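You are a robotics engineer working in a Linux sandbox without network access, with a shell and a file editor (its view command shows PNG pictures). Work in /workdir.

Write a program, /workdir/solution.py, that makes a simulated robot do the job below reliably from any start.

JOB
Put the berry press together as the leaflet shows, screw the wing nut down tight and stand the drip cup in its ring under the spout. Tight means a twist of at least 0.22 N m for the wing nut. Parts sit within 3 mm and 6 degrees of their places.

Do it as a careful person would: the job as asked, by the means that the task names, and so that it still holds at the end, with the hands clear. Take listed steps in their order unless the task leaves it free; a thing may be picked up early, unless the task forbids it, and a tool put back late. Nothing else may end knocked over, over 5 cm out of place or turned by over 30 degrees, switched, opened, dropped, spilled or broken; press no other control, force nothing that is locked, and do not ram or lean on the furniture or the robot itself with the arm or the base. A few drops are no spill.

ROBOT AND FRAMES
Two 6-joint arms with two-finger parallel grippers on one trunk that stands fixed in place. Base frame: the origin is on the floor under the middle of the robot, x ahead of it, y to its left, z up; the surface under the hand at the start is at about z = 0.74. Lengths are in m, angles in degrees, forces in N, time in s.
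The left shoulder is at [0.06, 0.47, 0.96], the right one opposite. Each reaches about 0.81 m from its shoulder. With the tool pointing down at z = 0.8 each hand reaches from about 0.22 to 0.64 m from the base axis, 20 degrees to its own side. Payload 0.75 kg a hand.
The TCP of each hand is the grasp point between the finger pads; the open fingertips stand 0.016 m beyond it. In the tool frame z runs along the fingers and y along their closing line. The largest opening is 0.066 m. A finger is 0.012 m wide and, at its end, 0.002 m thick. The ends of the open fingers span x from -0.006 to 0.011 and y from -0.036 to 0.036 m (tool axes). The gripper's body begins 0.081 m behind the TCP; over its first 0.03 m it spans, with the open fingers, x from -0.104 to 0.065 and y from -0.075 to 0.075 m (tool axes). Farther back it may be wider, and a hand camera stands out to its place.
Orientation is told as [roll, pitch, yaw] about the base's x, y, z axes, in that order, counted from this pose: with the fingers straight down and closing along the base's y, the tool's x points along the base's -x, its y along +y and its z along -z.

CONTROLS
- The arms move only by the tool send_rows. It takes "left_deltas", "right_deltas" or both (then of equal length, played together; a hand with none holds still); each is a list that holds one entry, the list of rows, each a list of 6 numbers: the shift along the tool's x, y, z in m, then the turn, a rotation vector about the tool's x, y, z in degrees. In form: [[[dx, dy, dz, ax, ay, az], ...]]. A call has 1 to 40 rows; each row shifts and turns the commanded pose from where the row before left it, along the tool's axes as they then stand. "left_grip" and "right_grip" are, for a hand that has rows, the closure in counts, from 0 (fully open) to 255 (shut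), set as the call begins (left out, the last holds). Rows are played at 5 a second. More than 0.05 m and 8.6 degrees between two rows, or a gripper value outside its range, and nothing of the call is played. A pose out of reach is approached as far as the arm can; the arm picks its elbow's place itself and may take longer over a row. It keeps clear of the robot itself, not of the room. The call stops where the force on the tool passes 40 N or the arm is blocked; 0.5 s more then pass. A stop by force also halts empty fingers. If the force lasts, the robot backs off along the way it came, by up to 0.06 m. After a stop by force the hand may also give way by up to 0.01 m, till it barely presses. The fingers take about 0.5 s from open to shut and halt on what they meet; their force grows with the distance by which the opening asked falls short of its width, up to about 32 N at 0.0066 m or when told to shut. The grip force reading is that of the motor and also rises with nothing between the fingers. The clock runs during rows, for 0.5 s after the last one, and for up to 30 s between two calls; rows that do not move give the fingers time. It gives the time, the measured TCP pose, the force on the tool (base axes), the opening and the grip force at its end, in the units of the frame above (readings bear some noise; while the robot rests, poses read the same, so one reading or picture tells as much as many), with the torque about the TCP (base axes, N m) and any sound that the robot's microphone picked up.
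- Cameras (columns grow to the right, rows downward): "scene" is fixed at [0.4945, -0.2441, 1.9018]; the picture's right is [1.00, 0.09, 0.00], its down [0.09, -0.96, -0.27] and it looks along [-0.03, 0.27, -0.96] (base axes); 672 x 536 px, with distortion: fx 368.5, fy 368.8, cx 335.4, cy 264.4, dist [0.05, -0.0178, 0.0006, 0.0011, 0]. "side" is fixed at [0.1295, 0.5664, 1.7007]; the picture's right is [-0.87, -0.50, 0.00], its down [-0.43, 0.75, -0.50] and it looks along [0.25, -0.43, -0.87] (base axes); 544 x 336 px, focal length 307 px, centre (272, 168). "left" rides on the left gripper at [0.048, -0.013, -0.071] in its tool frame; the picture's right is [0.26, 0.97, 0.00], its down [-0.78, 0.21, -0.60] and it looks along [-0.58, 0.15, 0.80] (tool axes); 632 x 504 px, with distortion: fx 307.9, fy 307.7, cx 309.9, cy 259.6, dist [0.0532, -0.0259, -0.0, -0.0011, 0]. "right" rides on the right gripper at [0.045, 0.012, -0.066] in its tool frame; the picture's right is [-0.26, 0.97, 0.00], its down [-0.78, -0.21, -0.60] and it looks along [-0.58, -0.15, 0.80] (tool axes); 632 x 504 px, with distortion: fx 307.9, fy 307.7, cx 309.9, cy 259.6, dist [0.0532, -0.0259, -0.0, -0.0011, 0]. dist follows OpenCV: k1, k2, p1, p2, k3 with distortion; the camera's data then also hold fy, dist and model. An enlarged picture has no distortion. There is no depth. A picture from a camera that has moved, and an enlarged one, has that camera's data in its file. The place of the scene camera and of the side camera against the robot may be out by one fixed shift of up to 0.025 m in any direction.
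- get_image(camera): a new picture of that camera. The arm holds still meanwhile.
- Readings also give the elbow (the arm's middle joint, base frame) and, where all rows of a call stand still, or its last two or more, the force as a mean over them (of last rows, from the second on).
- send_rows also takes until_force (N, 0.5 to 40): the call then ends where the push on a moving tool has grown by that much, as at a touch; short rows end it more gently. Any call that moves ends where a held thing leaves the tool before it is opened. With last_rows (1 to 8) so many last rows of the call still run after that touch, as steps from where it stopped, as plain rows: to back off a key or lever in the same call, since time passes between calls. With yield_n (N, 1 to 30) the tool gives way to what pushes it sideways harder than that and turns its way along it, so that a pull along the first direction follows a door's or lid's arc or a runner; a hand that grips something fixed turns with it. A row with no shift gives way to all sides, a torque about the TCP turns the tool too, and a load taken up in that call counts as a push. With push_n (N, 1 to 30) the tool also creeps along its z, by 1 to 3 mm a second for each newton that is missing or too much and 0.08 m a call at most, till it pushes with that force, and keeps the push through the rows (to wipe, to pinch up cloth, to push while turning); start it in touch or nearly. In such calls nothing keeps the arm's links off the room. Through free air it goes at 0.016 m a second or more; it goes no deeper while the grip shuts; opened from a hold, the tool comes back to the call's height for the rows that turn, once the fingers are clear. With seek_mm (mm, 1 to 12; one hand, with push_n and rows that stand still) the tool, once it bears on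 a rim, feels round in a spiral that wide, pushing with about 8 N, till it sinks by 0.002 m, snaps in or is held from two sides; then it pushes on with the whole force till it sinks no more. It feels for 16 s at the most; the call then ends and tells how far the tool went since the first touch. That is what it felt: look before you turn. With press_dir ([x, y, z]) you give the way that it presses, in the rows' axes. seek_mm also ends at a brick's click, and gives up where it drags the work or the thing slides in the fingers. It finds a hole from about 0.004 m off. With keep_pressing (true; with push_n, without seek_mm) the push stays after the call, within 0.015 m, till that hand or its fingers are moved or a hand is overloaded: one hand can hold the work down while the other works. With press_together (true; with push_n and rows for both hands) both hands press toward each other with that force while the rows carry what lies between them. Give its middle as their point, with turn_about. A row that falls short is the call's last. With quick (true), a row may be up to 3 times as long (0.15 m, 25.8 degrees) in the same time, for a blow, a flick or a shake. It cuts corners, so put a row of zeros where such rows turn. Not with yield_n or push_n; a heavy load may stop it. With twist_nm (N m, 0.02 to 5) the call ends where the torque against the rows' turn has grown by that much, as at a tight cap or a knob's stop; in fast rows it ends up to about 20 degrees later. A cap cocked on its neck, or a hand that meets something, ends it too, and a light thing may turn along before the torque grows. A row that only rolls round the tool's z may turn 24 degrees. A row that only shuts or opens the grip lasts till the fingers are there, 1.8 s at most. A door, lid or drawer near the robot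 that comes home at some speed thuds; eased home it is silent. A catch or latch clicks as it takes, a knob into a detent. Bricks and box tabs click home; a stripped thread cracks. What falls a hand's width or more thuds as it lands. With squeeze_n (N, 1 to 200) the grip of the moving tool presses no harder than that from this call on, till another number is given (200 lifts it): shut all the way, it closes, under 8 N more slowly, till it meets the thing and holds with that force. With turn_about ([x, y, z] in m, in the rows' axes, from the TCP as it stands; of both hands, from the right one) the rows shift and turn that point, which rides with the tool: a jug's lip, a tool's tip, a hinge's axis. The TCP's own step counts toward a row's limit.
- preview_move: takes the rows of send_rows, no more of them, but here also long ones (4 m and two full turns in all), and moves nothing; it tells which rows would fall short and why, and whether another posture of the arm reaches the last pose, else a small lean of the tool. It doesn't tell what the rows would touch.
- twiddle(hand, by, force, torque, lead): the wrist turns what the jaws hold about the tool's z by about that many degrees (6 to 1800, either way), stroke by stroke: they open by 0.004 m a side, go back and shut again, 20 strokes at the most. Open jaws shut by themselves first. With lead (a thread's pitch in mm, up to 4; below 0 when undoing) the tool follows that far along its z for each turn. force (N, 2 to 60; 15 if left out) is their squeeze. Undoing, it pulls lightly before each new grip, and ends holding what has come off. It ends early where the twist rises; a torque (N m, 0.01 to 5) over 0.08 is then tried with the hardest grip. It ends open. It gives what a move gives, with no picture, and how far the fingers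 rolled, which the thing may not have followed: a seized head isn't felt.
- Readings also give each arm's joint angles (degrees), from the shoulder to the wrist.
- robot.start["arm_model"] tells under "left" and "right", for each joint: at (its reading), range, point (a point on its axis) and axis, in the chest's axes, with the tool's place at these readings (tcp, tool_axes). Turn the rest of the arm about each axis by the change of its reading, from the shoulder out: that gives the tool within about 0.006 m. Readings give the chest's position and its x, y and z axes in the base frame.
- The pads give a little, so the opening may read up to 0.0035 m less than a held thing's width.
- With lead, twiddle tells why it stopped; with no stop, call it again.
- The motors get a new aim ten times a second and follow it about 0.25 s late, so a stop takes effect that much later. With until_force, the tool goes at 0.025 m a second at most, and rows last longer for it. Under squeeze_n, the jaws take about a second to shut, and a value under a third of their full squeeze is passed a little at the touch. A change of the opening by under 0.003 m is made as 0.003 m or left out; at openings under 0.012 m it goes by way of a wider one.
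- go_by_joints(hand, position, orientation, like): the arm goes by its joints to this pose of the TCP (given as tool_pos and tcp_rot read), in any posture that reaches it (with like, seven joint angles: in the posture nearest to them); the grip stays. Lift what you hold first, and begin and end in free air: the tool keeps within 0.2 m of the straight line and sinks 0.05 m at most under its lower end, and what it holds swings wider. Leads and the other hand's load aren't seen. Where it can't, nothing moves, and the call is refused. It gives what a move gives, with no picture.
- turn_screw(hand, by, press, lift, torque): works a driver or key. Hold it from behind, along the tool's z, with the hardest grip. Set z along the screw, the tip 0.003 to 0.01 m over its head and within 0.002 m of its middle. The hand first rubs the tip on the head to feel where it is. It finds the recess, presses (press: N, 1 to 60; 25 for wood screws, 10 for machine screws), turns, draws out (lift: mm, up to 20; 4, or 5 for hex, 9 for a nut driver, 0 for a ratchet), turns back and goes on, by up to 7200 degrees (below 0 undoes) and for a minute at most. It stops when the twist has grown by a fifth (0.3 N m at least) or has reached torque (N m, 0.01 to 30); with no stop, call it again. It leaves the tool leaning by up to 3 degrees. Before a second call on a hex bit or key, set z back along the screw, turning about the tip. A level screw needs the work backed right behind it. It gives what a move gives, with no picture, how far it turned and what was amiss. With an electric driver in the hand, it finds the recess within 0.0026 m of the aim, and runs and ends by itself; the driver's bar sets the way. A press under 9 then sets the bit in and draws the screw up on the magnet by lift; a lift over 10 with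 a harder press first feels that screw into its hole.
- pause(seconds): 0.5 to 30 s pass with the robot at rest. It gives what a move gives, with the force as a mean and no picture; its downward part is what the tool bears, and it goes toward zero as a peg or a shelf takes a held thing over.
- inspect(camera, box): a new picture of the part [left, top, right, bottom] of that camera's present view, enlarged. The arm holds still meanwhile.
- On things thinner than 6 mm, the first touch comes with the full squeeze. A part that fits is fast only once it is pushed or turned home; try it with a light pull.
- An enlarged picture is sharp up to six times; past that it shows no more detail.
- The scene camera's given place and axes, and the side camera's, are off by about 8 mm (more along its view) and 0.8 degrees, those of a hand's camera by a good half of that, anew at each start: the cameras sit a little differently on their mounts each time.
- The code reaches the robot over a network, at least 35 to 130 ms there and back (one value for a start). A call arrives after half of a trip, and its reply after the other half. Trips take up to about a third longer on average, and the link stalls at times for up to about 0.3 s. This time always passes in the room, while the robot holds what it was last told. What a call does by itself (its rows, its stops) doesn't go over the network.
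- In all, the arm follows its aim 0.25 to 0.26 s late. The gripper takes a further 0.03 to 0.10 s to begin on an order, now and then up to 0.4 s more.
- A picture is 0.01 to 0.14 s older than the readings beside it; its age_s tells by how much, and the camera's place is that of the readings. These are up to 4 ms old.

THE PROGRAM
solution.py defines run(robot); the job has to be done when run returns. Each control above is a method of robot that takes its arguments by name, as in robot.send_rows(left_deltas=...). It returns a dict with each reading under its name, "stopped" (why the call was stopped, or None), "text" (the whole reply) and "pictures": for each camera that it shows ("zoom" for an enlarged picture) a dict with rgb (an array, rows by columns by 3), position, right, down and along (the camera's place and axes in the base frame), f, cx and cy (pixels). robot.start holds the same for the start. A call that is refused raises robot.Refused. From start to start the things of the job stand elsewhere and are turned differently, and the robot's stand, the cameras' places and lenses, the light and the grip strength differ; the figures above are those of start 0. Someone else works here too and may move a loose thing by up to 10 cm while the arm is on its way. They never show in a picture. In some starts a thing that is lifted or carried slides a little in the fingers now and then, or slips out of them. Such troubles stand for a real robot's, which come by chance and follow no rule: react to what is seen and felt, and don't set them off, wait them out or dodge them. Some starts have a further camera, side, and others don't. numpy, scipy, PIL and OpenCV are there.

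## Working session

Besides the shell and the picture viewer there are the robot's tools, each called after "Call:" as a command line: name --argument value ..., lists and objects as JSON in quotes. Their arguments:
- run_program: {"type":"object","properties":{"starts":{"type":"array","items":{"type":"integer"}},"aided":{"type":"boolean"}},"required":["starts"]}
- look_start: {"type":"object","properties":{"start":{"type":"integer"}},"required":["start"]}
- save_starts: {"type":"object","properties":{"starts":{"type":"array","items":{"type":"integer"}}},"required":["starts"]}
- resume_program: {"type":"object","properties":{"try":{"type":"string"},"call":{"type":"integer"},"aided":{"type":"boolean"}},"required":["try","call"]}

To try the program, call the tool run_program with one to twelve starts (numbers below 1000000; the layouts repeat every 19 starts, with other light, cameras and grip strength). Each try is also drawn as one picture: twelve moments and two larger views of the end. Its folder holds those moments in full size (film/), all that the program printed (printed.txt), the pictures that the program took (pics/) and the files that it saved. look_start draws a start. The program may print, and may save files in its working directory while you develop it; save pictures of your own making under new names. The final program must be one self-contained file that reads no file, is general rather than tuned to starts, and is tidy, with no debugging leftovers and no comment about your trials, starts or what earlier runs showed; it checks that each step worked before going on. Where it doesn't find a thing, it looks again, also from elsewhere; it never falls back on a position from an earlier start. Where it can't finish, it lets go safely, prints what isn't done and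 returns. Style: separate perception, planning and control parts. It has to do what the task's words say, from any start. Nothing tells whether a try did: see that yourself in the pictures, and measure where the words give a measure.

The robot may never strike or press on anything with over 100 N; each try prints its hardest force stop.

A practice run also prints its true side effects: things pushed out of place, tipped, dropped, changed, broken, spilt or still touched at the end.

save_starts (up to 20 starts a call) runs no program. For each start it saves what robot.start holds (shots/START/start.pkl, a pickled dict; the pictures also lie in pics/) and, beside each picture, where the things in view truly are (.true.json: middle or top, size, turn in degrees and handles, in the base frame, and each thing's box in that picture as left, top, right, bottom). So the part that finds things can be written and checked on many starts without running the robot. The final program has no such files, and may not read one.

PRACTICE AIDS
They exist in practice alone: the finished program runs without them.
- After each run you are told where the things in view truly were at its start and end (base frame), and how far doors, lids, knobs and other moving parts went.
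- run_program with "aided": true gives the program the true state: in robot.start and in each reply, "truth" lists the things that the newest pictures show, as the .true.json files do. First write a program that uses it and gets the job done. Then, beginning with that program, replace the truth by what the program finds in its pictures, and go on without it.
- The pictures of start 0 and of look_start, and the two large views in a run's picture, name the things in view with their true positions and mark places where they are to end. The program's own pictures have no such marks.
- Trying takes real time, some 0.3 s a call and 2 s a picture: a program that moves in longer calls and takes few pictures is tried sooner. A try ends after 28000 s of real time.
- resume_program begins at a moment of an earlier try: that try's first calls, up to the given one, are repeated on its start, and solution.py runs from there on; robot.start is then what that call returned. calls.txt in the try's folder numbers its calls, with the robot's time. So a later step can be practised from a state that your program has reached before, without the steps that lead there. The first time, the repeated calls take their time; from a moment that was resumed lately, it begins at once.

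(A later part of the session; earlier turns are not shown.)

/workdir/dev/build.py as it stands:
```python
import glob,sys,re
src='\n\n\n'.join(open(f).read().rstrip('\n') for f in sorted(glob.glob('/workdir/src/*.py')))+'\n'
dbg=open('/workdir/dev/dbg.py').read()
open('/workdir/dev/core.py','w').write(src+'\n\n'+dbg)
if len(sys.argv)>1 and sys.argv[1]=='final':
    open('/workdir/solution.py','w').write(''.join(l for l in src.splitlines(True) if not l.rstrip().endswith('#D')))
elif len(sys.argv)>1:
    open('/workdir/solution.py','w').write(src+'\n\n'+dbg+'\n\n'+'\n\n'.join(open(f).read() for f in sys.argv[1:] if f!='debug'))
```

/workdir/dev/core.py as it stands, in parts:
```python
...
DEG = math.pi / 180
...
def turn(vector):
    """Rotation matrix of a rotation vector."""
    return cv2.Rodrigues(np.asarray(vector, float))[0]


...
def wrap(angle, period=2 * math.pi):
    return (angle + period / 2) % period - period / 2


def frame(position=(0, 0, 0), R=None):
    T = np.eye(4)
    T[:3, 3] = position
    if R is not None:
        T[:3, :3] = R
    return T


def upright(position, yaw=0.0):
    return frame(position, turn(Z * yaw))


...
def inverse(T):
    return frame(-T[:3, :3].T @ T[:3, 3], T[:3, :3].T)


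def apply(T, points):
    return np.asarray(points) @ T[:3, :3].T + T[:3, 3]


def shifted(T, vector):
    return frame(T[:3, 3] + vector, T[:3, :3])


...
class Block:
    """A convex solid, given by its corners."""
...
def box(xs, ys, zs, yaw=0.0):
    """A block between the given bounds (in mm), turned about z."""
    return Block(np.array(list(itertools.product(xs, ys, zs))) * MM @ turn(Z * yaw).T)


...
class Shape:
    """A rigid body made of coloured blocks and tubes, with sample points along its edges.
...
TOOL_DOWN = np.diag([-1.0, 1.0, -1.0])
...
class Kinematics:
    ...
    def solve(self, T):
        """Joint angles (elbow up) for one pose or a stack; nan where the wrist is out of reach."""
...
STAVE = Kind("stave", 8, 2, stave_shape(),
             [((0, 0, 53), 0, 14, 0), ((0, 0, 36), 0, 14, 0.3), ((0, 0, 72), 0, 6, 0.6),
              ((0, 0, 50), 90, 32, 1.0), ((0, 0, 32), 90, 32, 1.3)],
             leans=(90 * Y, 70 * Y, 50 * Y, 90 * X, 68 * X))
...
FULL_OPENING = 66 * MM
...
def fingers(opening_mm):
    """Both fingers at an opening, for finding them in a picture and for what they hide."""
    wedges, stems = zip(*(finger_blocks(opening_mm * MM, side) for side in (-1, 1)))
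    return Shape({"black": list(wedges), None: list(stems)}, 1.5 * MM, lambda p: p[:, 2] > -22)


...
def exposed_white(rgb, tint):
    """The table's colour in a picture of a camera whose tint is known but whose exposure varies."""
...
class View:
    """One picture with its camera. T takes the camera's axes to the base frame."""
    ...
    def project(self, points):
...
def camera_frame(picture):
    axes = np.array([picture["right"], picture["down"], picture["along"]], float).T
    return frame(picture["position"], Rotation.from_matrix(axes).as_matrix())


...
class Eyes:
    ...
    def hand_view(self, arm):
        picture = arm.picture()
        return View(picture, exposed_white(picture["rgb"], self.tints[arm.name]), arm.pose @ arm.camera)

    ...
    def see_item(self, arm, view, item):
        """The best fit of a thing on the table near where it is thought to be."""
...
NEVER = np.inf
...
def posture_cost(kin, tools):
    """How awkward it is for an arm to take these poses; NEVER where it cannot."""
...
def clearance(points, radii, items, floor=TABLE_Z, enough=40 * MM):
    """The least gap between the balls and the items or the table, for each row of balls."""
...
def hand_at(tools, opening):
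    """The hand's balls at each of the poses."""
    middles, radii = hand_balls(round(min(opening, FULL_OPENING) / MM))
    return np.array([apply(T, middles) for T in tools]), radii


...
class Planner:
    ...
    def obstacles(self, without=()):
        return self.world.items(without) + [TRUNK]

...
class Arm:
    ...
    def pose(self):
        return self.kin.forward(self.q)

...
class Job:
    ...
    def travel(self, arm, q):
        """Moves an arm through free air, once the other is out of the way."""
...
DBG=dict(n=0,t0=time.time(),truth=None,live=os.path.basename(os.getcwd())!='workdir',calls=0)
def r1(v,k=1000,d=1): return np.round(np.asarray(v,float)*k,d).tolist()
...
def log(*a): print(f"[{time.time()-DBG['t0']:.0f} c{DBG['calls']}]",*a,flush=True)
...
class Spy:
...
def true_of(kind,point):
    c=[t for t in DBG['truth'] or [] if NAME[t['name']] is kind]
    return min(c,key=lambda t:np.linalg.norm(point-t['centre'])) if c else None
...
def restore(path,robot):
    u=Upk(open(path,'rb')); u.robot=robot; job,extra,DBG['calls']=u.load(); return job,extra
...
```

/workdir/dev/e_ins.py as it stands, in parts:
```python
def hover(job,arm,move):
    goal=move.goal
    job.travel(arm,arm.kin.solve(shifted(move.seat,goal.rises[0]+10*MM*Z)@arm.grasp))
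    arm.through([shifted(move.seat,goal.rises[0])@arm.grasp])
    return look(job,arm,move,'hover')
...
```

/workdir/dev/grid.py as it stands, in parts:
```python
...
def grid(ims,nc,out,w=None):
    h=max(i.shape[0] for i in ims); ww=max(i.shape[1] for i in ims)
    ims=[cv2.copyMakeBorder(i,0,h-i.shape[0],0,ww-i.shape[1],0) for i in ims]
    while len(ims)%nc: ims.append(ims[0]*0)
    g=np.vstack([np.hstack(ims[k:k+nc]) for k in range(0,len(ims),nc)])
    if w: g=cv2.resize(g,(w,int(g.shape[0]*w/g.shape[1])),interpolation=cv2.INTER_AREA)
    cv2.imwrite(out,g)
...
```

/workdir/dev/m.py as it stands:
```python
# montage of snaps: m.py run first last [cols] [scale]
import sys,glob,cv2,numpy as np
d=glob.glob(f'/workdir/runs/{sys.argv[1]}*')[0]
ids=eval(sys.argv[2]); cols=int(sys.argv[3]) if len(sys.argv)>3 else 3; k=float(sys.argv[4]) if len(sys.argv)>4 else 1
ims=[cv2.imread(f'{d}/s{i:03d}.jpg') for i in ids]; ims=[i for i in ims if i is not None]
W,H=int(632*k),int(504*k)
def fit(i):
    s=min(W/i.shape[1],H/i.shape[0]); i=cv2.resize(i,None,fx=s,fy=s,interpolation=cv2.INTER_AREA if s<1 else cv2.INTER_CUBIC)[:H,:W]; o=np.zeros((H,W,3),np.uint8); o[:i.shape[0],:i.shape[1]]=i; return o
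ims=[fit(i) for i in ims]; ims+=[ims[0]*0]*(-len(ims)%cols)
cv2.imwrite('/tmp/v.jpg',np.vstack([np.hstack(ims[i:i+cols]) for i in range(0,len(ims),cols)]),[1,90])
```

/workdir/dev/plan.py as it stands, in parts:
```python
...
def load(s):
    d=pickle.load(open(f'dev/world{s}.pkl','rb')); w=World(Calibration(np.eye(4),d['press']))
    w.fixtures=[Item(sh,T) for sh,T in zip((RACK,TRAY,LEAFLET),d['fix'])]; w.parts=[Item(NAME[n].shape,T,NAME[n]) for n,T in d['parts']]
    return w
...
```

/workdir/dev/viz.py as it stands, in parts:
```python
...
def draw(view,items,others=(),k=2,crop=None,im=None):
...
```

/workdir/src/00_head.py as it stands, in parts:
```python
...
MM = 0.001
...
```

```bash
cd /workdir; grep -v -E "^(left|right|time_s|chest)" runs/015_start1/printed.txt | grep -v creep | head -80; python3 dev/m.py 015 "[9,10,11,12,15,16,17,18,21,22,23,24]"
```

```text
[62 c25] mount left 1.0 [-8.2, 4.0, 7.0]mm [-0.3, 0.1, 0.5]deg
[63 c25] press 0.79 0.79 [14.0, 26.8, -5.7]mm [2.1, 1.7, 2.0]deg [0.27, 0.29, 0.41]
[63 c25] offsets left [-2.4, -0.7, 0.8, -0.3, -2.4, 0.4] [-50.0, 25.0, 65.0, -11.0, 83.0, 2.0]
[63 c25] press 0.78 0.77 [-5.6, -4.3, -4.0]mm [-0.9, 0.9, -1.2]deg [0.26, 0.21, 0.3]
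[63 c25] offsets left [-2.1, -0.4, 0.2, -0.2, -1.7, 1.1] [-70.0, 9.0, 113.0, 66.0, 29.0, 108.0]
[63 c25] press 0.77 0.82 [-0.2, -2.3, -1.9]mm [-0.3, 0.1, -0.1]deg [0.36, 0.22, 0.3]
[63 c25] offsets left [-2.1, -0.5, 0.3, -0.1, -1.6, 1.2] [-83.0, 36.0, 68.0, 50.0, 71.0, 170.0]
[76 c34] mount right 0.96 [-5.2, 2.9, 1.4]mm [-0.4, -0.1, -0.4]deg
[76 c34] press 0.81 0.8 [14.0, 9.2, -0.5]mm [-0.1, -0.3, 0.6]deg [0.25, 0.18, 0.33]
[76 c34] offsets right [0.1, -1.2, 1.8, 0.3, 0.1, 0.2] [49.0, 29.0, 58.0, 11.0, 88.0, -0.0]
[76 c34] press 0.81 0.76 [-4.1, 1.9, -2.9]mm [0.2, 0.5, 1.0]deg [0.26, 0.19, 0.25]
[76 c34] offsets right [0.0, -0.9, 1.1, 0.3, 0.7, 0.1] [68.0, 12.0, 109.0, -64.0, 32.0, -109.0]
[76 c34] press 0.85 0.8 [-5.3, 1.8, -0.8]mm [-0.2, 0.7, 0.3]deg [0.21, 0.2, 0.26]
[76 c34] offsets right [-0.2, -0.8, 1.0, 0.4, 0.5, -0.4] [31.0, 18.0, 96.0, 58.0, 53.0, 74.0]
[86 c34] ===== sieve disc
[90 c36] see sieve disc 0.98 0.9 [1.3, -0.8, 5.0]mm [-0.4, -0.1, 0.0]deg
[91 c36] move sieve:r 0.9 w26z15 t-30/-30 o48/41
[92 c39] see sieve disc 0.97 0.88 [-0.5, -0.3, -0.1]mm [0.1, -0.2, -0.0]deg
[92 c39]   TRUE near est-true [-4.4, -3.1, 4.8] tilt 0.2 0 dyaw 
[94 c42] at part [0.5, -0.3, -1.1]
[97 c45] opening 25.4
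[102 c48] held 0.77 0.72 [-0.2, 0.1, 0.5]mm [-0.1, 0.4, 0.0]deg [0.11, 0.06, 0.1]
[102 c48] press 0.83 0.25 [1.3, 1.4, 1.9]mm [-0.1, 0.4, 0.2]deg [0.33, 0.12, 0.28]
[102 c48]   TRUE hover est-true [-0.9, -2.0, 3.8] tilt 0.9 1 dyaw 
[102 c48]   implied true seat [435.9, 18.7, 826.7]
[103 c49] 13 [0.2, 2.4, 145.2]mm [-0.0, -0.1, -0.3]deg
[103 c50] 8 [1.7, 0.3, 136.4]mm [-0.0, -0.1, 0.2]deg
[104 c51] held 0.77 0.72 [0.0, 0.0, 0.0]mm [-0.0, 0.0, 0.0]deg [0.11, 0.06, 0.09]
[104 c51] press 0.81 0.25 [1.1, 1.4, 1.7]mm [-0.1, 0.4, 0.2]deg [0.33, 0.12, 0.26]
[104 c51]   TRUE low est-true [-0.9, -1.9, 4.0] tilt 0.4 0 dyaw 
[104 c51]   implied true seat [435.9, 18.7, 826.4]
[105 c52] 4.5 [1.8, 0.3, 133.5]mm [-0.0, -0.0, 0.1]deg
[106 c53] 1.5 [1.7, 0.7, 130.1]mm [0.1, -0.0, 0.3]deg
[107 c54] -7 [0.0, -0.2, 124.4]mm [-0.3, -0.2, -0.2]deg [ 6.9 11.4  0.6]
[110 c55] down [-0.8, -1.1, -1.1]mm [-0.3, 0.0, -0.3]deg [2.  2.  2.3]
[111 c56] held 0.75 0.36 [0.2, 0.0, -0.9]mm [0.0, -1.0, -0.0]deg [0.09, 0.04, 0.06]
[111 c56] press 0.69 0.25 [1.2, 1.7, 1.1]mm [-0.1, 0.2, 0.4]deg [0.16, 0.08, 0.05]
[111 c56]   TRUE seated est-true [-2.9, -2.1, 5.1] tilt 0.8 0 dyaw 
[111 c56]   implied true seat [437.6, 19.1, 824.6]
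[113 c59] TRUE final ([439.0, 19.0, 825.0], 31.0, 0)
[114 c60] sag [-0.2, -0.9, 0.5, -0.2, -0.4, 0.3]
[114 c61] gbj None [0.11, 0.18, 0.42, 0.09, -0.13, -0.16] 160.9
[114 c61] ===== stave 3
[120 c64] see stave 0.55 0.99 [8.4, -4.4, -6.7]mm [-1.3, -1.4, 0.1]deg
[120 c64] move S3:l 0.6 w14z53 t28/30 o36/29
[122 c67] see stave 0.65 0.98 [0.4, -0.9, 7.0]mm [-0.4, 2.1, -1.4]deg
[122 c67]   TRUE near est-true [5.7, -11.0, 0.5] tilt 0.1 0 dyaw -0.4
[124 c70] at part [0.4, -0.7, 0.5]
[126 c73] opening 12.9
[130 c76] held 0.56 0.76 [-3.0, 0.3, 2.9]mm [0.4, -1.1, 1.0]deg [0.26, 0.95, 0.37]
[130 c76] press 0.77 0.5 [-0.3, -3.8, 2.7]mm [0.2, 0.3, -0.4]deg [0.18, 0.14, 0.2]
[130 c76]   TRUE hover est-true [-5.5, -9.6, -4.3] tilt 1.5 0 dyaw -0.9
[130 c76]   implied true seat [493.5, 20.0, 862.0]
[131 c77] 13 [1.0, -0.1, 26.1]mm [-0.1, -0.0, -0.3]deg
[132 c78] 8 [-0.9, 0.7, 24.2]mm [0.1, 0.3, -0.2]deg
[133 c79] held 0.67 0.72 [-0.9, 0.7, 2.1]mm [0.3, -0.2, -0.7]deg [0.27, 0.91, 0.38]
[133 c79] press 0.77 0.48 [-0.2, -3.8, 2.6]mm [0.2, 0.3, -0.5]deg [0.17, 0.14, 0.19]
[133 c79]   TRUE low est-true [-6.4, -10.2, -6.8] tilt 0.4 1 dyaw -0.1
[133 c79]   implied true seat [494.5, 20.5, 864.3]
[134 c80] 4.5 [-0.5, -0.3, 17.5]mm [0.0, -0.1, 0.6]deg
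[134 c81] 1.5 [-0.0, 0.2, 15.5]mm [0.1, -0.0, -0.1]deg
[135 c82] -7 [-0.1, -0.5, 6.1]mm [-0.1, -0.1, 0.0]deg [-5.3  3.1  1.7]
[136 c83] down [-0.6, -0.6, -1.6]mm [-0.1, -0.0, -0.1]deg [ 2.  -1.6  2.8]
[137 c84] held 0.63 0.7 [-0.1, 0.5, 1.7]mm [0.1, 0.4, -0.3]deg [0.52, 0.83, 0.4]
[137 c84] press 0.74 0.45 [0.4, -3.8, 2.7]mm [0.2, 0.3, -0.4]deg [0.15, 0.15, 0.15]
[137 c84]   TRUE seated est-true [-6.3, -11.2, -7.6] tilt 0.5 2 dyaw -0.5
[137 c84]   implied true seat [495.1, 21.6, 865.2]
[139 c87] TRUE final ([493.0, 20.0, 853.0], 0.0, 0)
[140 c88] sag [0.0, -0.4, -0.9, 0.4, 0.5, -0.1]
[140 c89] gbj None [0.06, 0.16, 0.28, 0.45, 0.02, -0.29] 215.1
[140 c89] ===== stave 2
[146 c92] see stave 0.91 1.0 [2.6, -3.4, 5.1]mm [-0.6, -3.1, 0.4]deg
[146 c92] move S2:r 0.5 w14z53 t-22/-20 o36/29
[148 c95] see stave 0.78 0.99 [-0.8, -0.4, 3.2]mm [0.7, -1.6, -1.4]deg
[148 c95]   TRUE near est-true [-5.6, -7.3, 8.7] tilt 3.6 0 dyaw -0.9
[150 c98] at part [0.3, -0.5, -0.3]
[152 c101] opening 12.9
[157 c104] held 0.61 0.91 [0.5, 1.2, -2.7]mm [1.2, -2.7, -0.6]deg [0.2, 0.13, 0.38]
[157 c104] press 0.82 0.28 [1.6, 1.4, 1.0]mm [-0.1, 0.3, 0.1]deg [0.19, 0.24, 0.18]
[157 c104]   TRUE hover est-true [-9.1, -6.2, 10.9] tilt 3.3 3 dyaw -1.0
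```

View /tmp/v.jpg

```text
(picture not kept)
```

```bash
cd /workdir; ls runs/015_start1/ | tr '\n' ' '; ls runs/015_start1/pics/*.png | tail -16 | xargs -n1 basename | tr '\n' ' '; python3 - <<'E'
import pickle,glob,cv2,numpy as np
k=pickle.load(open(sorted(glob.glob('runs/015_start1/k*hover.pkl'))[1],'rb'))
for t in k['truth']: print(t)
fs=sorted(glob.glob('runs/015_start1/pics/*t.png'))
ims=[]
for f,(x,y) in zip([fs[-10],fs[-9],fs[-6],fs[-5],fs[-4],fs[-1]],[(320,190),(320,240),(320,200),(320,170),(320,170),(320,220)]):
    im=cv2.imread(f)[max(0,y-130):y+130,x-100:x+100]; im=np.uint8(255*(im/255)**.7); ims.append(cv2.resize(im,(600,780),interpolation=cv2.INTER_CUBIC))
cv2.imwrite('/tmp/v.jpg',np.vstack([np.hstack(ims[:3]),np.hstack(ims[3:])]))
E
```

```text
calls.txt ck0034_ready.pkl ck0048_sieve_disc.pkl ck0076_stave_3.pkl ck0104_stave_2.pkl film film.png k0048_hover.pkl k0051_low.pkl k0056_seated.pkl k0076_hover.pkl k0079_low.pkl k0084_seated.pkl k0104_hover.pkl k0107_low.pkl k0112_sought.pkl pics printed.txt s001.jpg s002.jpg s003.jpg s004.jpg s005.jpg s006.jpg s007.jpg s008.jpg s009.jpg s010.jpg s011.jpg s012.jpg s013.jpg s014.jpg s015.jpg s016.jpg s017.jpg s018.jpg s019.jpg s020.jpg s021.jpg s022.jpg s023.jpg s024.jpg solution.py 048_right.png 060_right.png 063_right.png 069_right.png 073_right.png 079_left.png 083_left.png 093_left.png 097_left.png 102_left.png 106_left.png 112_right.png 115_right.png 125_right.png 129_right.png 135_right.png {'name': 'sieve disc', 'centre': [0.439, 0.019, 0.825], 'size': [0.084, 0.084, 0.022], 'yaw': 31.0, 'tilt': 0, 'foot_top_z': [0.814, 0.836]}
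{'name': 'basket stave', 'centre': [0.32, 0.48, 0.779], 'size': [0.014, 0.032, 0.078], 'yaw': 42.0, 'tilt': 0, 'foot_top_z': [0.74, 0.818]}
{'name': 'basket stave', 'centre': [0.291, 0.097, 0.779], 'size': [0.014, 0.032, 0.078], 'yaw': 89.0, 'tilt': 0, 'foot_top_z': [0.74, 0.818]}
{'name': 'basket stave', 'centre': [0.492, 0.025, 0.892], 'size': [0.014, 0.032, 0.078], 'yaw': 0.0, 'tilt': 0, 'foot_top_z': [0.853, 0.931]}
{'name': 'basket stave', 'centre': [0.391, 0.504, 0.779], 'size': [0.014, 0.032, 0.078], 'yaw': -2.0, 'tilt': 0, 'foot_top_z': [0.74, 0.818]}
{'name': 'basket stave', 'centre': [0.307, 0.316, 0.787], 'size': [0.014, 0.032, 0.078], 'yaw': 68.0, 'tilt': 0, 'foot_top_z': [0.748, 0.826]}
{'name': 'basket stave', 'centre': [0.611, 0.075, 0.779], 'size': [0.014, 0.032, 0.078], 'yaw': 47.0, 'tilt': 0, 'foot_top_z': [0.74, 0.818]}
{'name': 'basket stave', 'centre': [0.28, 0.055, 0.779], 'size': [0.014, 0.032, 0.078], 'yaw': 136.0, 'tilt': 0, 'foot_top_z': [0.74, 0.818]}
{'name': 'basket stave', 'centre': [0.588, 0.141, 0.779], 'size': [0.014, 0.032, 0.078], 'yaw': -142.0, 'tilt': 0, 'foot_top_z': [0.74, 0.818]}
{'name': 'steel hoop', 'centre': [0.58, 0.3, 0.762], 'size': [0.176, 0.129, 0.014], 'yaw': -119.0, 'tilt': 13, 'foot_top_z': [0.733, 0.792]}
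{'name': 'press plate', 'centre': [0.424, -0.549, 0.77], 'size': [0.088, 0.088, 0.06], 'yaw': -166.0, 'tilt': 0, 'foot_top_z': [0.74, 0.8]}
{'name': 'spacer block', 'centre': [0.482, -0.209, 0.753], 'size': [0.05, 0.05, 0.011], 'yaw': -72.0, 'tilt': 0, 'foot_top_z': [0.748, 0.759]}
{'name': 'spacer block', 'centre': [0.726, -0.386, 0.745], 'size': [0.05, 0.05, 0.011], 'yaw': -131.0, 'tilt': 0, 'foot_top_z': [0.74, 0.751]}
{'name': 'thrust washer', 'centre': [0.458, -0.4, 0.76], 'size': [0.036, 0.036, 0.008], 'yaw': -94.0, 'tilt': 0, 'foot_top_z': [0.756, 0.764]}
{'name': 'drip cup', 'centre': [0.497, -0.306, 0.765], 'size': [0.054, 0.053, 0.034], 'yaw': 27.0, 'tilt': 0, 'foot_top_z': [0.748, 0.782]}
{'name': 'wing nut', 'centre': [0.672, -0.198, 0.752], 'size': [0.092, 0.032, 0.024], 'yaw': -135.0, 'tilt': 0, 'foot_top_z': [0.74, 0.764]}
```

View /tmp/v.jpg

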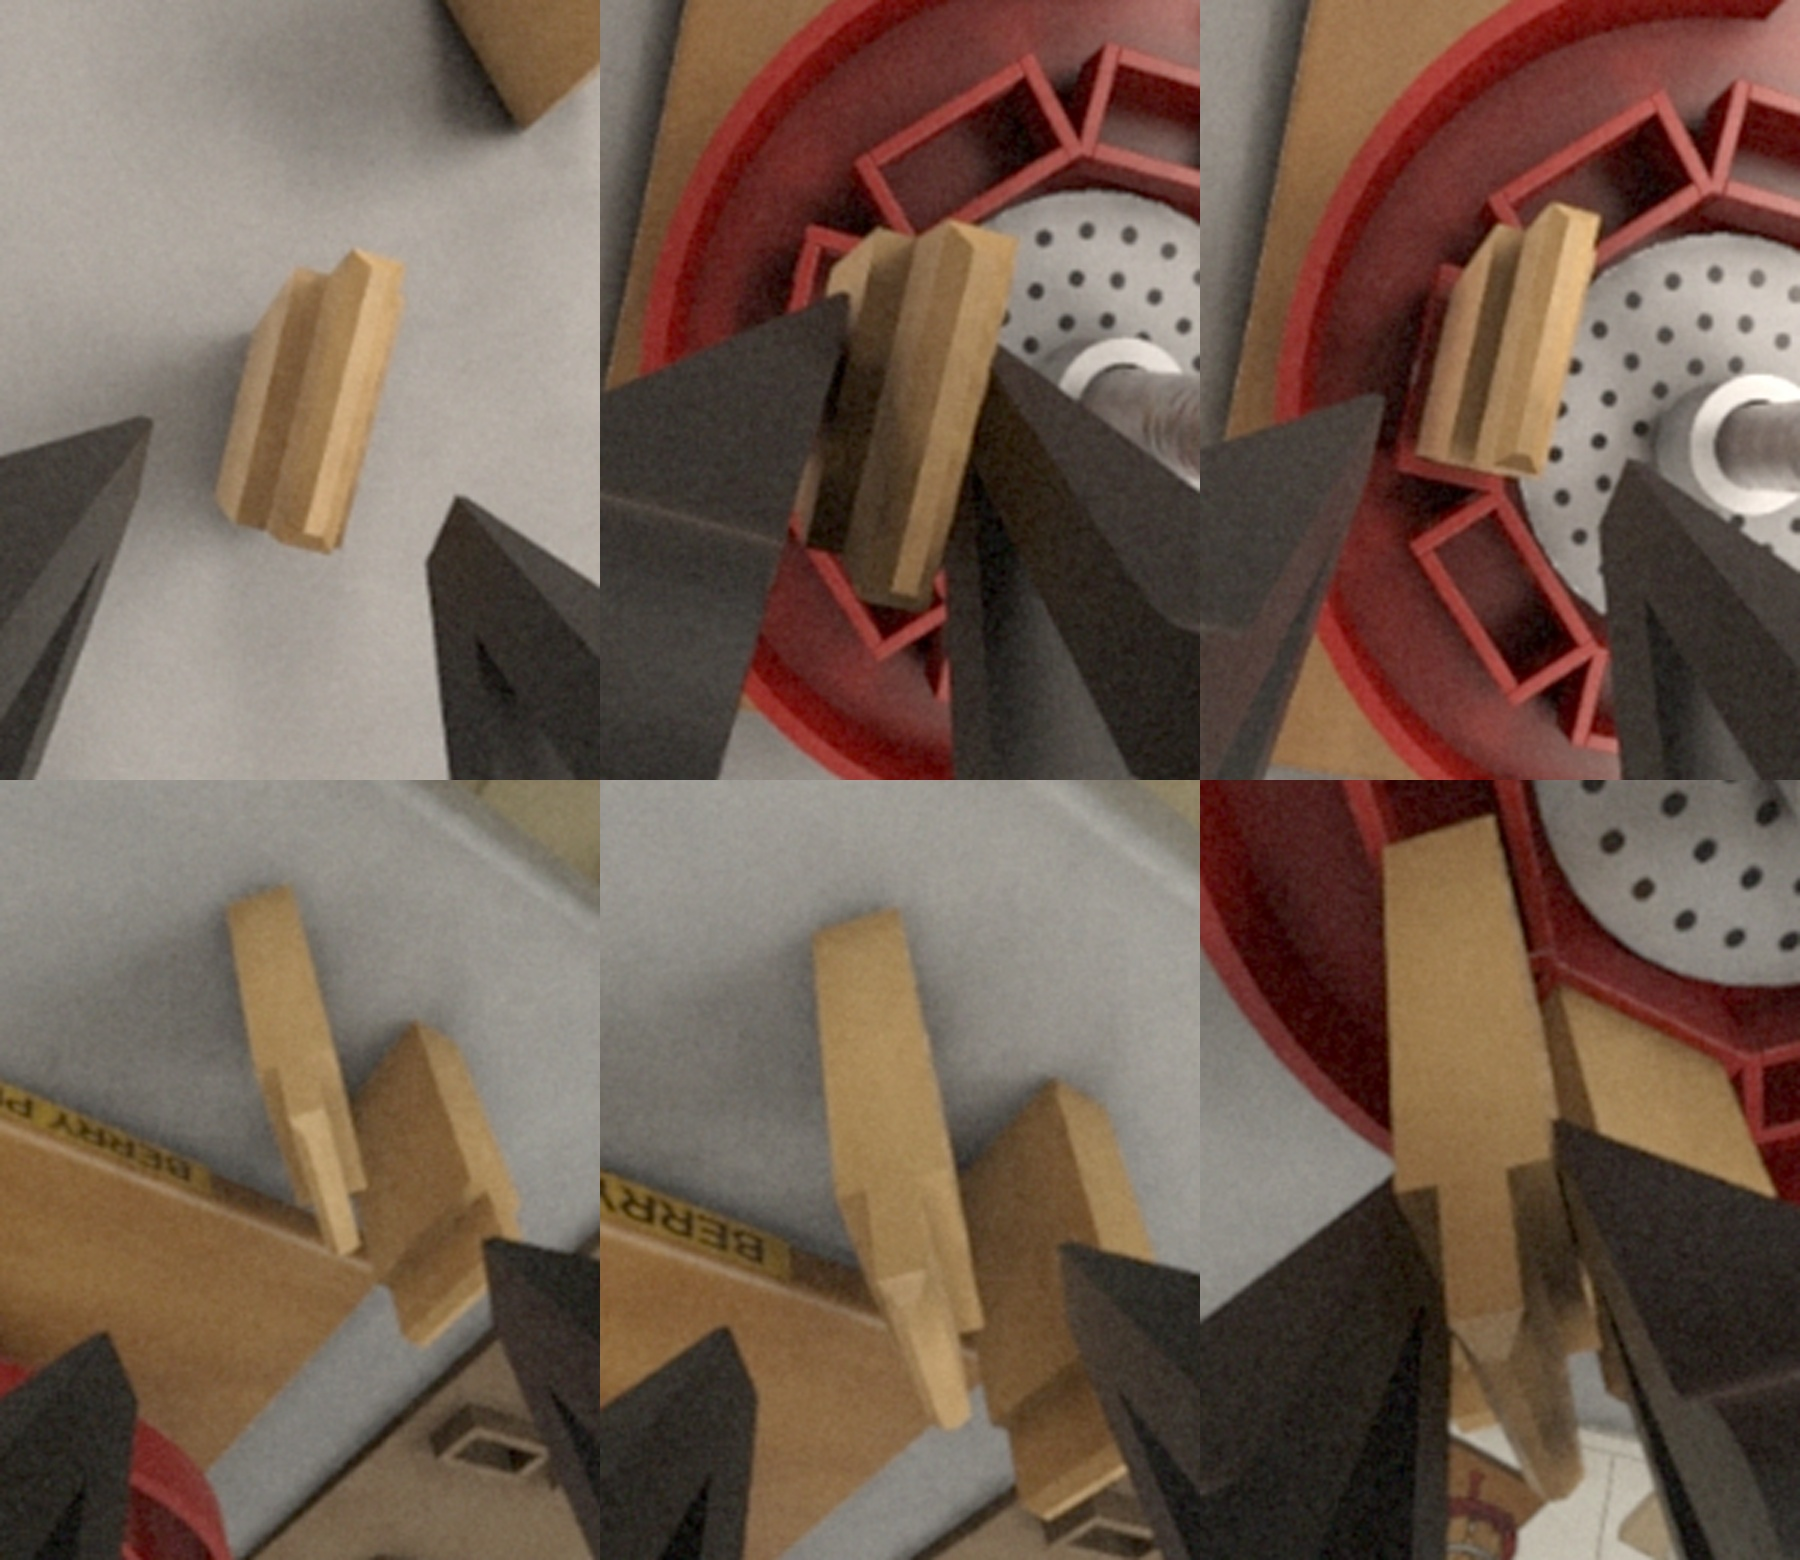

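```bash
cd /workdir; cat > dev/hv.py <<'E'
import sys,glob; sys.path.insert(0,'dev')
from core import *; from viz import *
def load(f):
    k=pickle.load(open(f,'rb')); p=dict(k['pic'],rgb=k['raw']); k['view']=View(p,exposed_white(k['raw'],k['tint']),k['T']); return k
def crop(v,items,others,pt,half=(100,130),k=3,gamma=.7):
    im=cv2.resize(np.uint8(255*(v.raw[:,:,::-1]/255)**gamma),None,fx=k,fy=k,interpolation=cv2.INTER_CUBIC); im=draw(v,items,others,k=k,im=im)
    x,y=np.clip(v.project(pt),half,np.array([v.width,v.height])-half).astype(int); return im[(y-half[1])*k:(y+half[1])*k,(x-half[0])*k:(x+half[0])*k]
if __name__=='__main__':
    ims=[]; ims2=[]
    for f in ['k0076_hover','k0084_seated','k0104_hover']:
        k=load(f'runs/015_start1/{f}.pkl'); v=k['view']; DBG['truth']=k['truth']; t=true_of(STAVE,apply(k['P'],STAVE.shape.middle))
        Pt=upright([.439,.019,.738],-90*DEG); mid=apply(k['press']@inverse(Pt),t['centre'])
        T=shifted(k['P'],mid-apply(k['P'],STAVE.shape.middle)); oth=[(fingers(13),k['pose'])]
        print(t, r1(apply(inverse(k['pose']),mid)), r1(apply(inverse(k['pose'])@k['P'],STAVE.shape.middle)))
        ims.append(crop(v,[(STAVE.shape,k['P'],(0,255,0))],oth,mid)); ims2.append(crop(v,[(STAVE.shape,T,(0,255,0)),(fingers(13),k['pose'],(0,0,255))],oth,mid))
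    grid(ims+ims2,3,'/tmp/v.jpg')
E
python3 dev/hv.py
```

```text
{'name': 'basket stave', 'centre': [0.492, 0.025, 0.892], 'size': [0.014, 0.032, 0.078], 'yaw': 0.0, 'tilt': 0, 'foot_top_z': [0.853, 0.931]} [-2.5, 0.7, 13.9] [-6.2, 0.9, 22.2]
{'name': 'basket stave', 'centre': [0.494, 0.021, 0.862], 'size': [0.014, 0.032, 0.078], 'yaw': 0.0, 'tilt': 2, 'foot_top_z': [0.823, 0.902]} [-3.2, 0.6, 14.2] [-7.3, 2.0, 26.0]
{'name': 'basket stave', 'centre': [0.479, -0.017, 0.882], 'size': [0.014, 0.032, 0.078], 'yaw': 136.0, 'tilt': 3, 'foot_top_z': [0.842, 0.922]} [8.6, 1.0, 28.2] [12.4, 2.1, 18.5]
```

View /tmp/v.jpg

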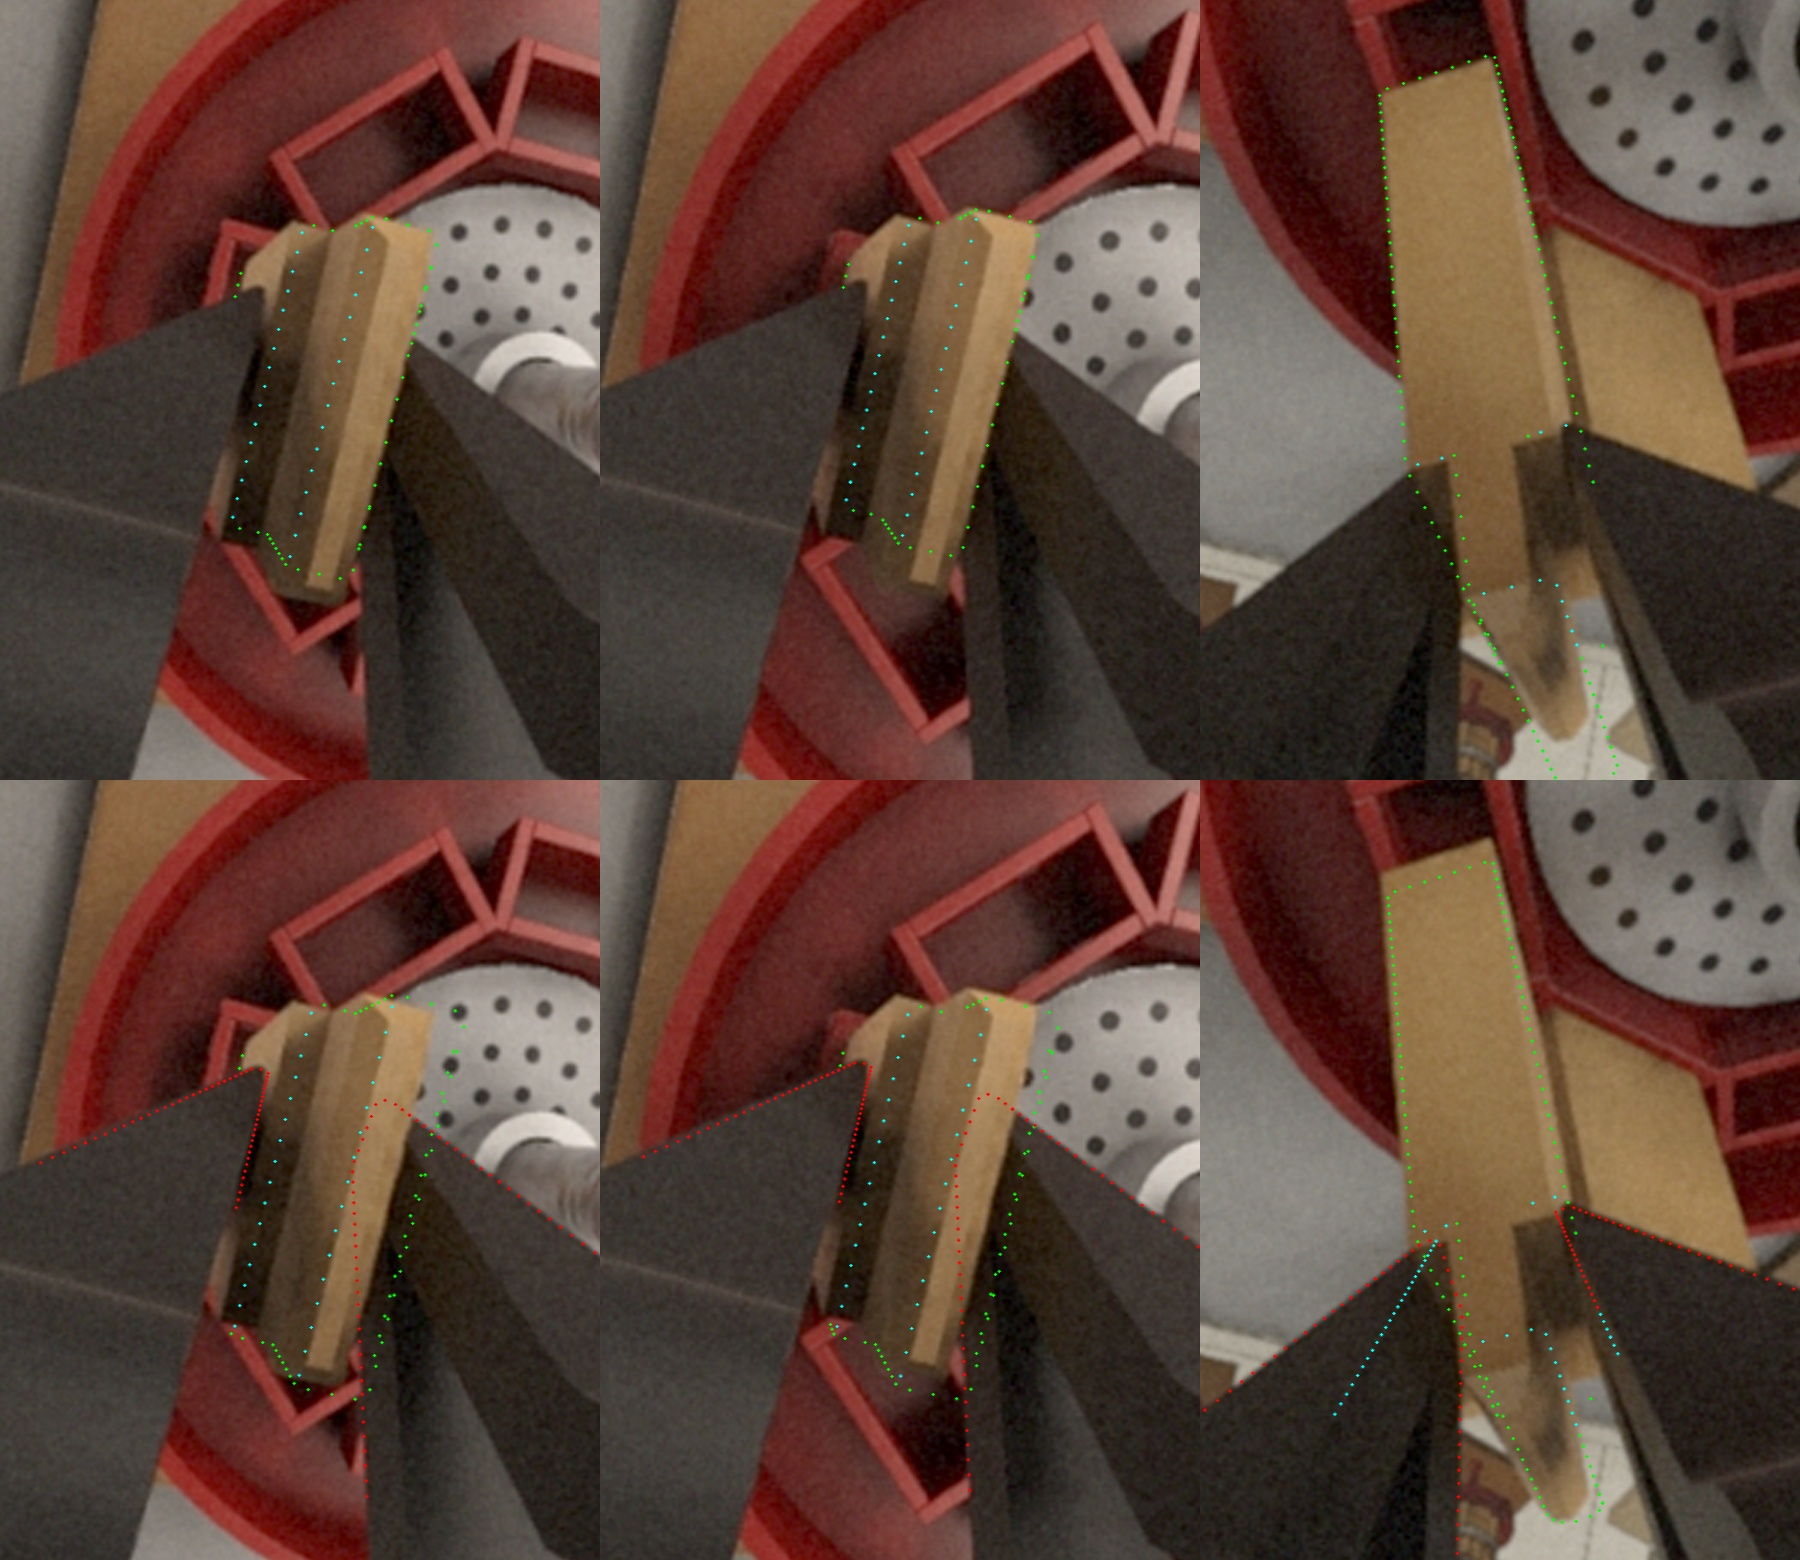

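```bash
cd /workdir; cat dev/bundle.py; cat > dev/e_zoom.py <<'E'
def run(robot):
    robot=Spy(robot); job,_=restore('/workdir/runs/015_start1/ck0034_ready.pkl',robot); arm=job.arms['left']
    part=min(job.world.parts,key=lambda p:np.linalg.norm(p.middle-[.467,.532,.78])); L=[]
    cands=[]
    for az in range(0,360,30):
        for slope in (8,35,60,75):
            best=None
            for roll in range(0,360,15):
                R=part.T[:3,:3]@turn(Z*az*DEG)@turn(Y*slope*DEG)@turn(Z*roll*DEG)@TOOL_DOWN
                T=frame(part.middle-.19*R[:,2],R@turn(-X*22*DEG))@inverse(arm.camera); c=posture_cost(arm.kin,T)
                if c<NEVER and clearance(*hand_at([T],FULL_OPENING),job.planner.obstacles())[0]>.02 and (best is None or c<best[0]): best=(c,T)
            if best: cands.append((az,slope,best))
    log([(a,s) for a,s,_ in cands])
    pick=[]
    for a0,s0 in ((0,75),(90,75),(0,35),(90,35),(30,60),(60,8),(120,60)):
        pick.append(min(cands,key=lambda c:abs(wrap(c[0]-a0,180))+abs(c[1]-s0)+c[2][0]))
    for az,slope,(c,T) in pick:
        try: job.travel(arm,arm.kin.solve(T))
        except Trouble as e: log(e); continue
        v=job.eyes.hand_view(arm); f=job.eyes.see_item(arm,v,part); p=v.project(apply(f.T,part.shape.middle)).astype(int)
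        z=robot.inspect(camera='left',box=[int(p[0]-95),int(max(p[1]-76,0)),int(p[0]+95),int(max(p[1]-76,0)+152)])['pictures']['zoom']
        L.append(dict(z=z,Tz=arm.pose@arm.camera@inverse(camera_frame(DBG['pic']))@camera_frame(z),wide=DBG['pic'],Tw=v.T,T=f.T,tint=job.eyes.tints['left'],az=az,slope=slope)); log(az,slope,f.quality)
    pickle.dump(L,open('z.pkl','wb'))
E
python3 dev/build.py dev/e_zoom.py
```

```text
from core import *
from scipy.spatial import cKDTree
def bundle(D,free,poses,obs,widths=(3,2,1.5,1,1,.8,.8,.8),dsig=3.,bias=False):
    """poses: list of [T,cov,prior]; obs: list of (view,pose index,make,others)"""
    D=dict(D); D0=dict(D); nf=len(free); n=nf+6*len(poses)
    for it,w in enumerate(widths):
        A=np.zeros((n,n)); b=np.zeros(n); A[:nf,:nf]=np.eye(nf)/dsig**2; b[:nf]=[(D0[k]-D[k])/dsig**2 for k in free]
        for i,(T,cov,P) in enumerate(poses):
            s=slice(nf+6*i,nf+6*i+6); I=np.linalg.inv(cov); A[s,s]+=I; b[s]+=I@step_between(T,P)
        eps=0.002; cache={}; rs=[]
        for v,i,make,oth in obs:
            if make not in cache: cache[make]=(make(D),[make({**D,k:D[k]+eps}) if k!='bias' else None for k in free])
            sh,shs=cache[make]; T=poses[i][0]
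            c=Contour(v,sh,T,oth,1500)
            if len(c)<10: continue
            J=c.jacobian(v,T[:3,3]); eye=apply(inverse(T),v.eye); Jd=[]
            for s2 in shs:
                if s2 is None: Jd.append(np.zeros(len(c))); continue
                P=s2.edges(eye)[:,:3]; d,j=cKDTree(P).query(c.local); dP=np.where((d<2e-5)[:,None],P[j]-c.local,0)
                Jd.append(((dP@T[:3,:3].T)*J[:,:3]).sum(1)/eps)
            F=np.zeros((len(c),n)); F[:,:nf]=np.array(Jd).T.reshape(len(c),nf); F[:,nf+6*i:nf+6*i+6]=J
            off,wt=c.candidates(v,int(3*w+2)); sup=wt*np.exp(-.5*(off/w)**2); t=np.take_along_axis(off,sup.argmax(1)[:,None],1)[:,0]; W=sup.max(1)*4
            A+=(F.T*W)@F; b+=(F.T*W)@t; rs.append(np.mean((abs(t)<1)&(W>.8)))
        d=np.linalg.solve(A,b)
        for k,x in zip(free,d): D[k]+=float(x)
        for i,p in enumerate(poses): p[0]=moved(p[0],d[nf+6*i:nf+6*i+6])
    sg=np.sqrt(np.diag(np.linalg.inv(A)))
    print(np.mean(rs).round(2),' '.join(f'{k}={D[k]:.2f}({s:.2f})' for k,s in zip(free,sg)))
    return D
```

Call:
resume_program --try "015_start1" --call 34 --aided true

```text
start 1: the program ran to its end; ended at 146 s after 22 calls; force stops 0; side effects: none; picture: runs/016_start1/film.png
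truly, at the start (base frame, m): sieve disc middle [0.343, -0.251, 0.759], turned -104.0 degrees; basket stave middle [0.32, 0.48, 0.779], turned 42.0 degrees; basket stave middle [0.291, 0.097, 0.779], turned 89.0 degrees; basket stave middle [0.467, 0.532, 0.779], turned -52.0 degrees; basket stave middle [0.391, 0.504, 0.779], turned -2.0 degrees; basket stave middle [0.307, 0.316, 0.787], turned 68.0 degrees; basket stave middle [0.611, 0.075, 0.779], turned 47.0 degrees; basket stave middle [0.28, 0.055, 0.779], turned 136.0 degrees; basket stave middle [0.588, 0.141, 0.779], turned -142.0 degrees; steel hoop middle [0.58, 0.3, 0.762], turned -119.0 degrees; press plate middle [0.424, -0.549, 0.77], turned -166.0 degrees; spacer block middle [0.482, -0.209, 0.753], turned -72.0 degrees; spacer block middle [0.726, -0.386, 0.745], turned -131.0 degrees; thrust washer middle [0.458, -0.4, 0.76], turned -94.0 degrees; drip cup middle [0.497, -0.306, 0.765], turned 27.0 degrees; wing nut middle [0.672, -0.198, 0.752], turned -135.0 degrees
truly, at the end (base frame, m): sieve disc middle [0.343, -0.251, 0.759], turned -104.0 degrees; basket stave middle [0.32, 0.48, 0.779], turned 42.0 degrees; basket stave middle [0.291, 0.097, 0.779], turned 89.0 degrees; basket stave middle [0.467, 0.532, 0.779], turned -52.0 degrees; basket stave middle [0.391, 0.504, 0.779], turned -2.0 degrees; basket stave middle [0.307, 0.316, 0.787], turned 68.0 degrees; basket stave middle [0.611, 0.075, 0.779], turned 47.0 degrees; basket stave middle [0.28, 0.055, 0.779], turned 136.0 degrees; basket stave middle [0.588, 0.141, 0.779], turned -142.0 degrees; steel hoop middle [0.58, 0.3, 0.762], turned -119.0 degrees; press plate middle [0.424, -0.549, 0.77], turned -166.0 degrees; spacer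 block middle [0.482, -0.209, 0.753], turned -72.0 degrees; spacer block middle [0.726, -0.386, 0.745], turned -131.0 degrees; thrust washer middle [0.458, -0.4, 0.76], turned -94.0 degrees; drip cup middle [0.497, -0.306, 0.765], turned 27.0 degrees; wing nut middle [0.672, -0.198, 0.752], turned -135.0 degrees
[31 c34] [(0, 8), (0, 35), (0, 60), (0, 75), (30, 8), (30, 35), (30, 60), (30, 75), (60, 8), (60, 35), (90, 8), (90, 35), (90, 60), (120, 8), (120, 35), (120, 60), (120, 75), (150, 8), (150, 35), (150, 60), (150, 75), (180, 8), (180, 35), (180, 60), (180, 75), (210, 8), (210, 35), (240, 8), (240, 35), (270, 8), (270, 35), (270, 60), (300, 8), (300, 35), (300, 60), (300, 75), (330, 8), (330, 35), (330, 60), (330, 75)]
[36 c37]   creep [-0.6, -0.8, -0.1]mm [0.1, 0.0, -0.1]deg
[37 c38] 180 75 0.8846029299245753
[39 c40]   creep [0.0, 0.0, 0.4]mm [0.0, -0.0, -0.0]deg
[39 c41] 90 60 0.825542692531386
[41 c43]   creep [-0.2, -0.4, 0.1]mm [0.1, 0.1, -0.0]deg
[42 c44] 180 35 0.8803711555484428
[45 c46]   creep [0.5, -0.7, 0.3]mm [0.1, 0.1, 0.1]deg
[45 c47] 270 35 0.8388740821054955
[48 c49]   creep [0.4, -0.5, -0.2]mm [-0.1, 0.1, 0.0]deg
[48 c50] 30 60 0.8443540684435472
[50 c52]   creep [-0.0, -0.4, -0.1]mm [0.1, 0.1, 0.1]deg
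[51 c53] 240 8 0.9869612871836393
[53 c55]   creep [0.5, -1.3, -0.1]mm [0.0, 0.1, -0.0]deg
[54 c56] 300 60 0.7819236667668246
```

```bash
cd /workdir; cat > dev/sfit.py <<'E'
import sys; sys.path.insert(0,'dev')
from bundle import *; from viz import *
L=pickle.load(open('runs/016_start1/z.pkl','rb'))
D=dict(hx=7,hy=16,S=62,tx=3,tx2=3,ty=16,C=76,cx=1,cx2=1,cy=14,H=78)
def make(d):
    t=[(x,y*b,z) for xs,b,z in (((-d['tx'],d['tx2']),d['ty'],d['S']-1),((-d['tx'],d['tx2']),d['ty'],d['C']),((-d['cx'],d['cx2']),d['cy'],d['H'])) for x in xs for y in (-1,1)]
    return Shape({'wood':[box((-d['hx'],d['hx']),(-d['hy'],d['hy']),(0,d['S'])),Block(np.array(t)*MM)]},1*MM)
ims=[]; V=[]
for l in L:
    w=exposed_white(l['wide']['rgb'],l['tint']); v=View(l['z'],w,l['Tz'],blur=1.2); V.append(v)
    im=draw(v,[(make(D),l['T'],(0,255,0))],k=1); ims.append(im); print(v.raw.shape,v.focal)
grid(ims[:6],3,'/tmp/v.jpg',1980)
E
python3 dev/sfit.py
```

```text
(504, 632, 3) [1031.2 1031.2]
(504, 632, 3) [1030.4 1030.4]
(504, 632, 3) [1030.4 1030.4]
(504, 632, 3) [1029.9 1029.9]
(504, 632, 3) [1029.9 1029.9]
(504, 632, 3) [1030.8 1030.8]
(504, 632, 3) [1030.4 1030.4]
```

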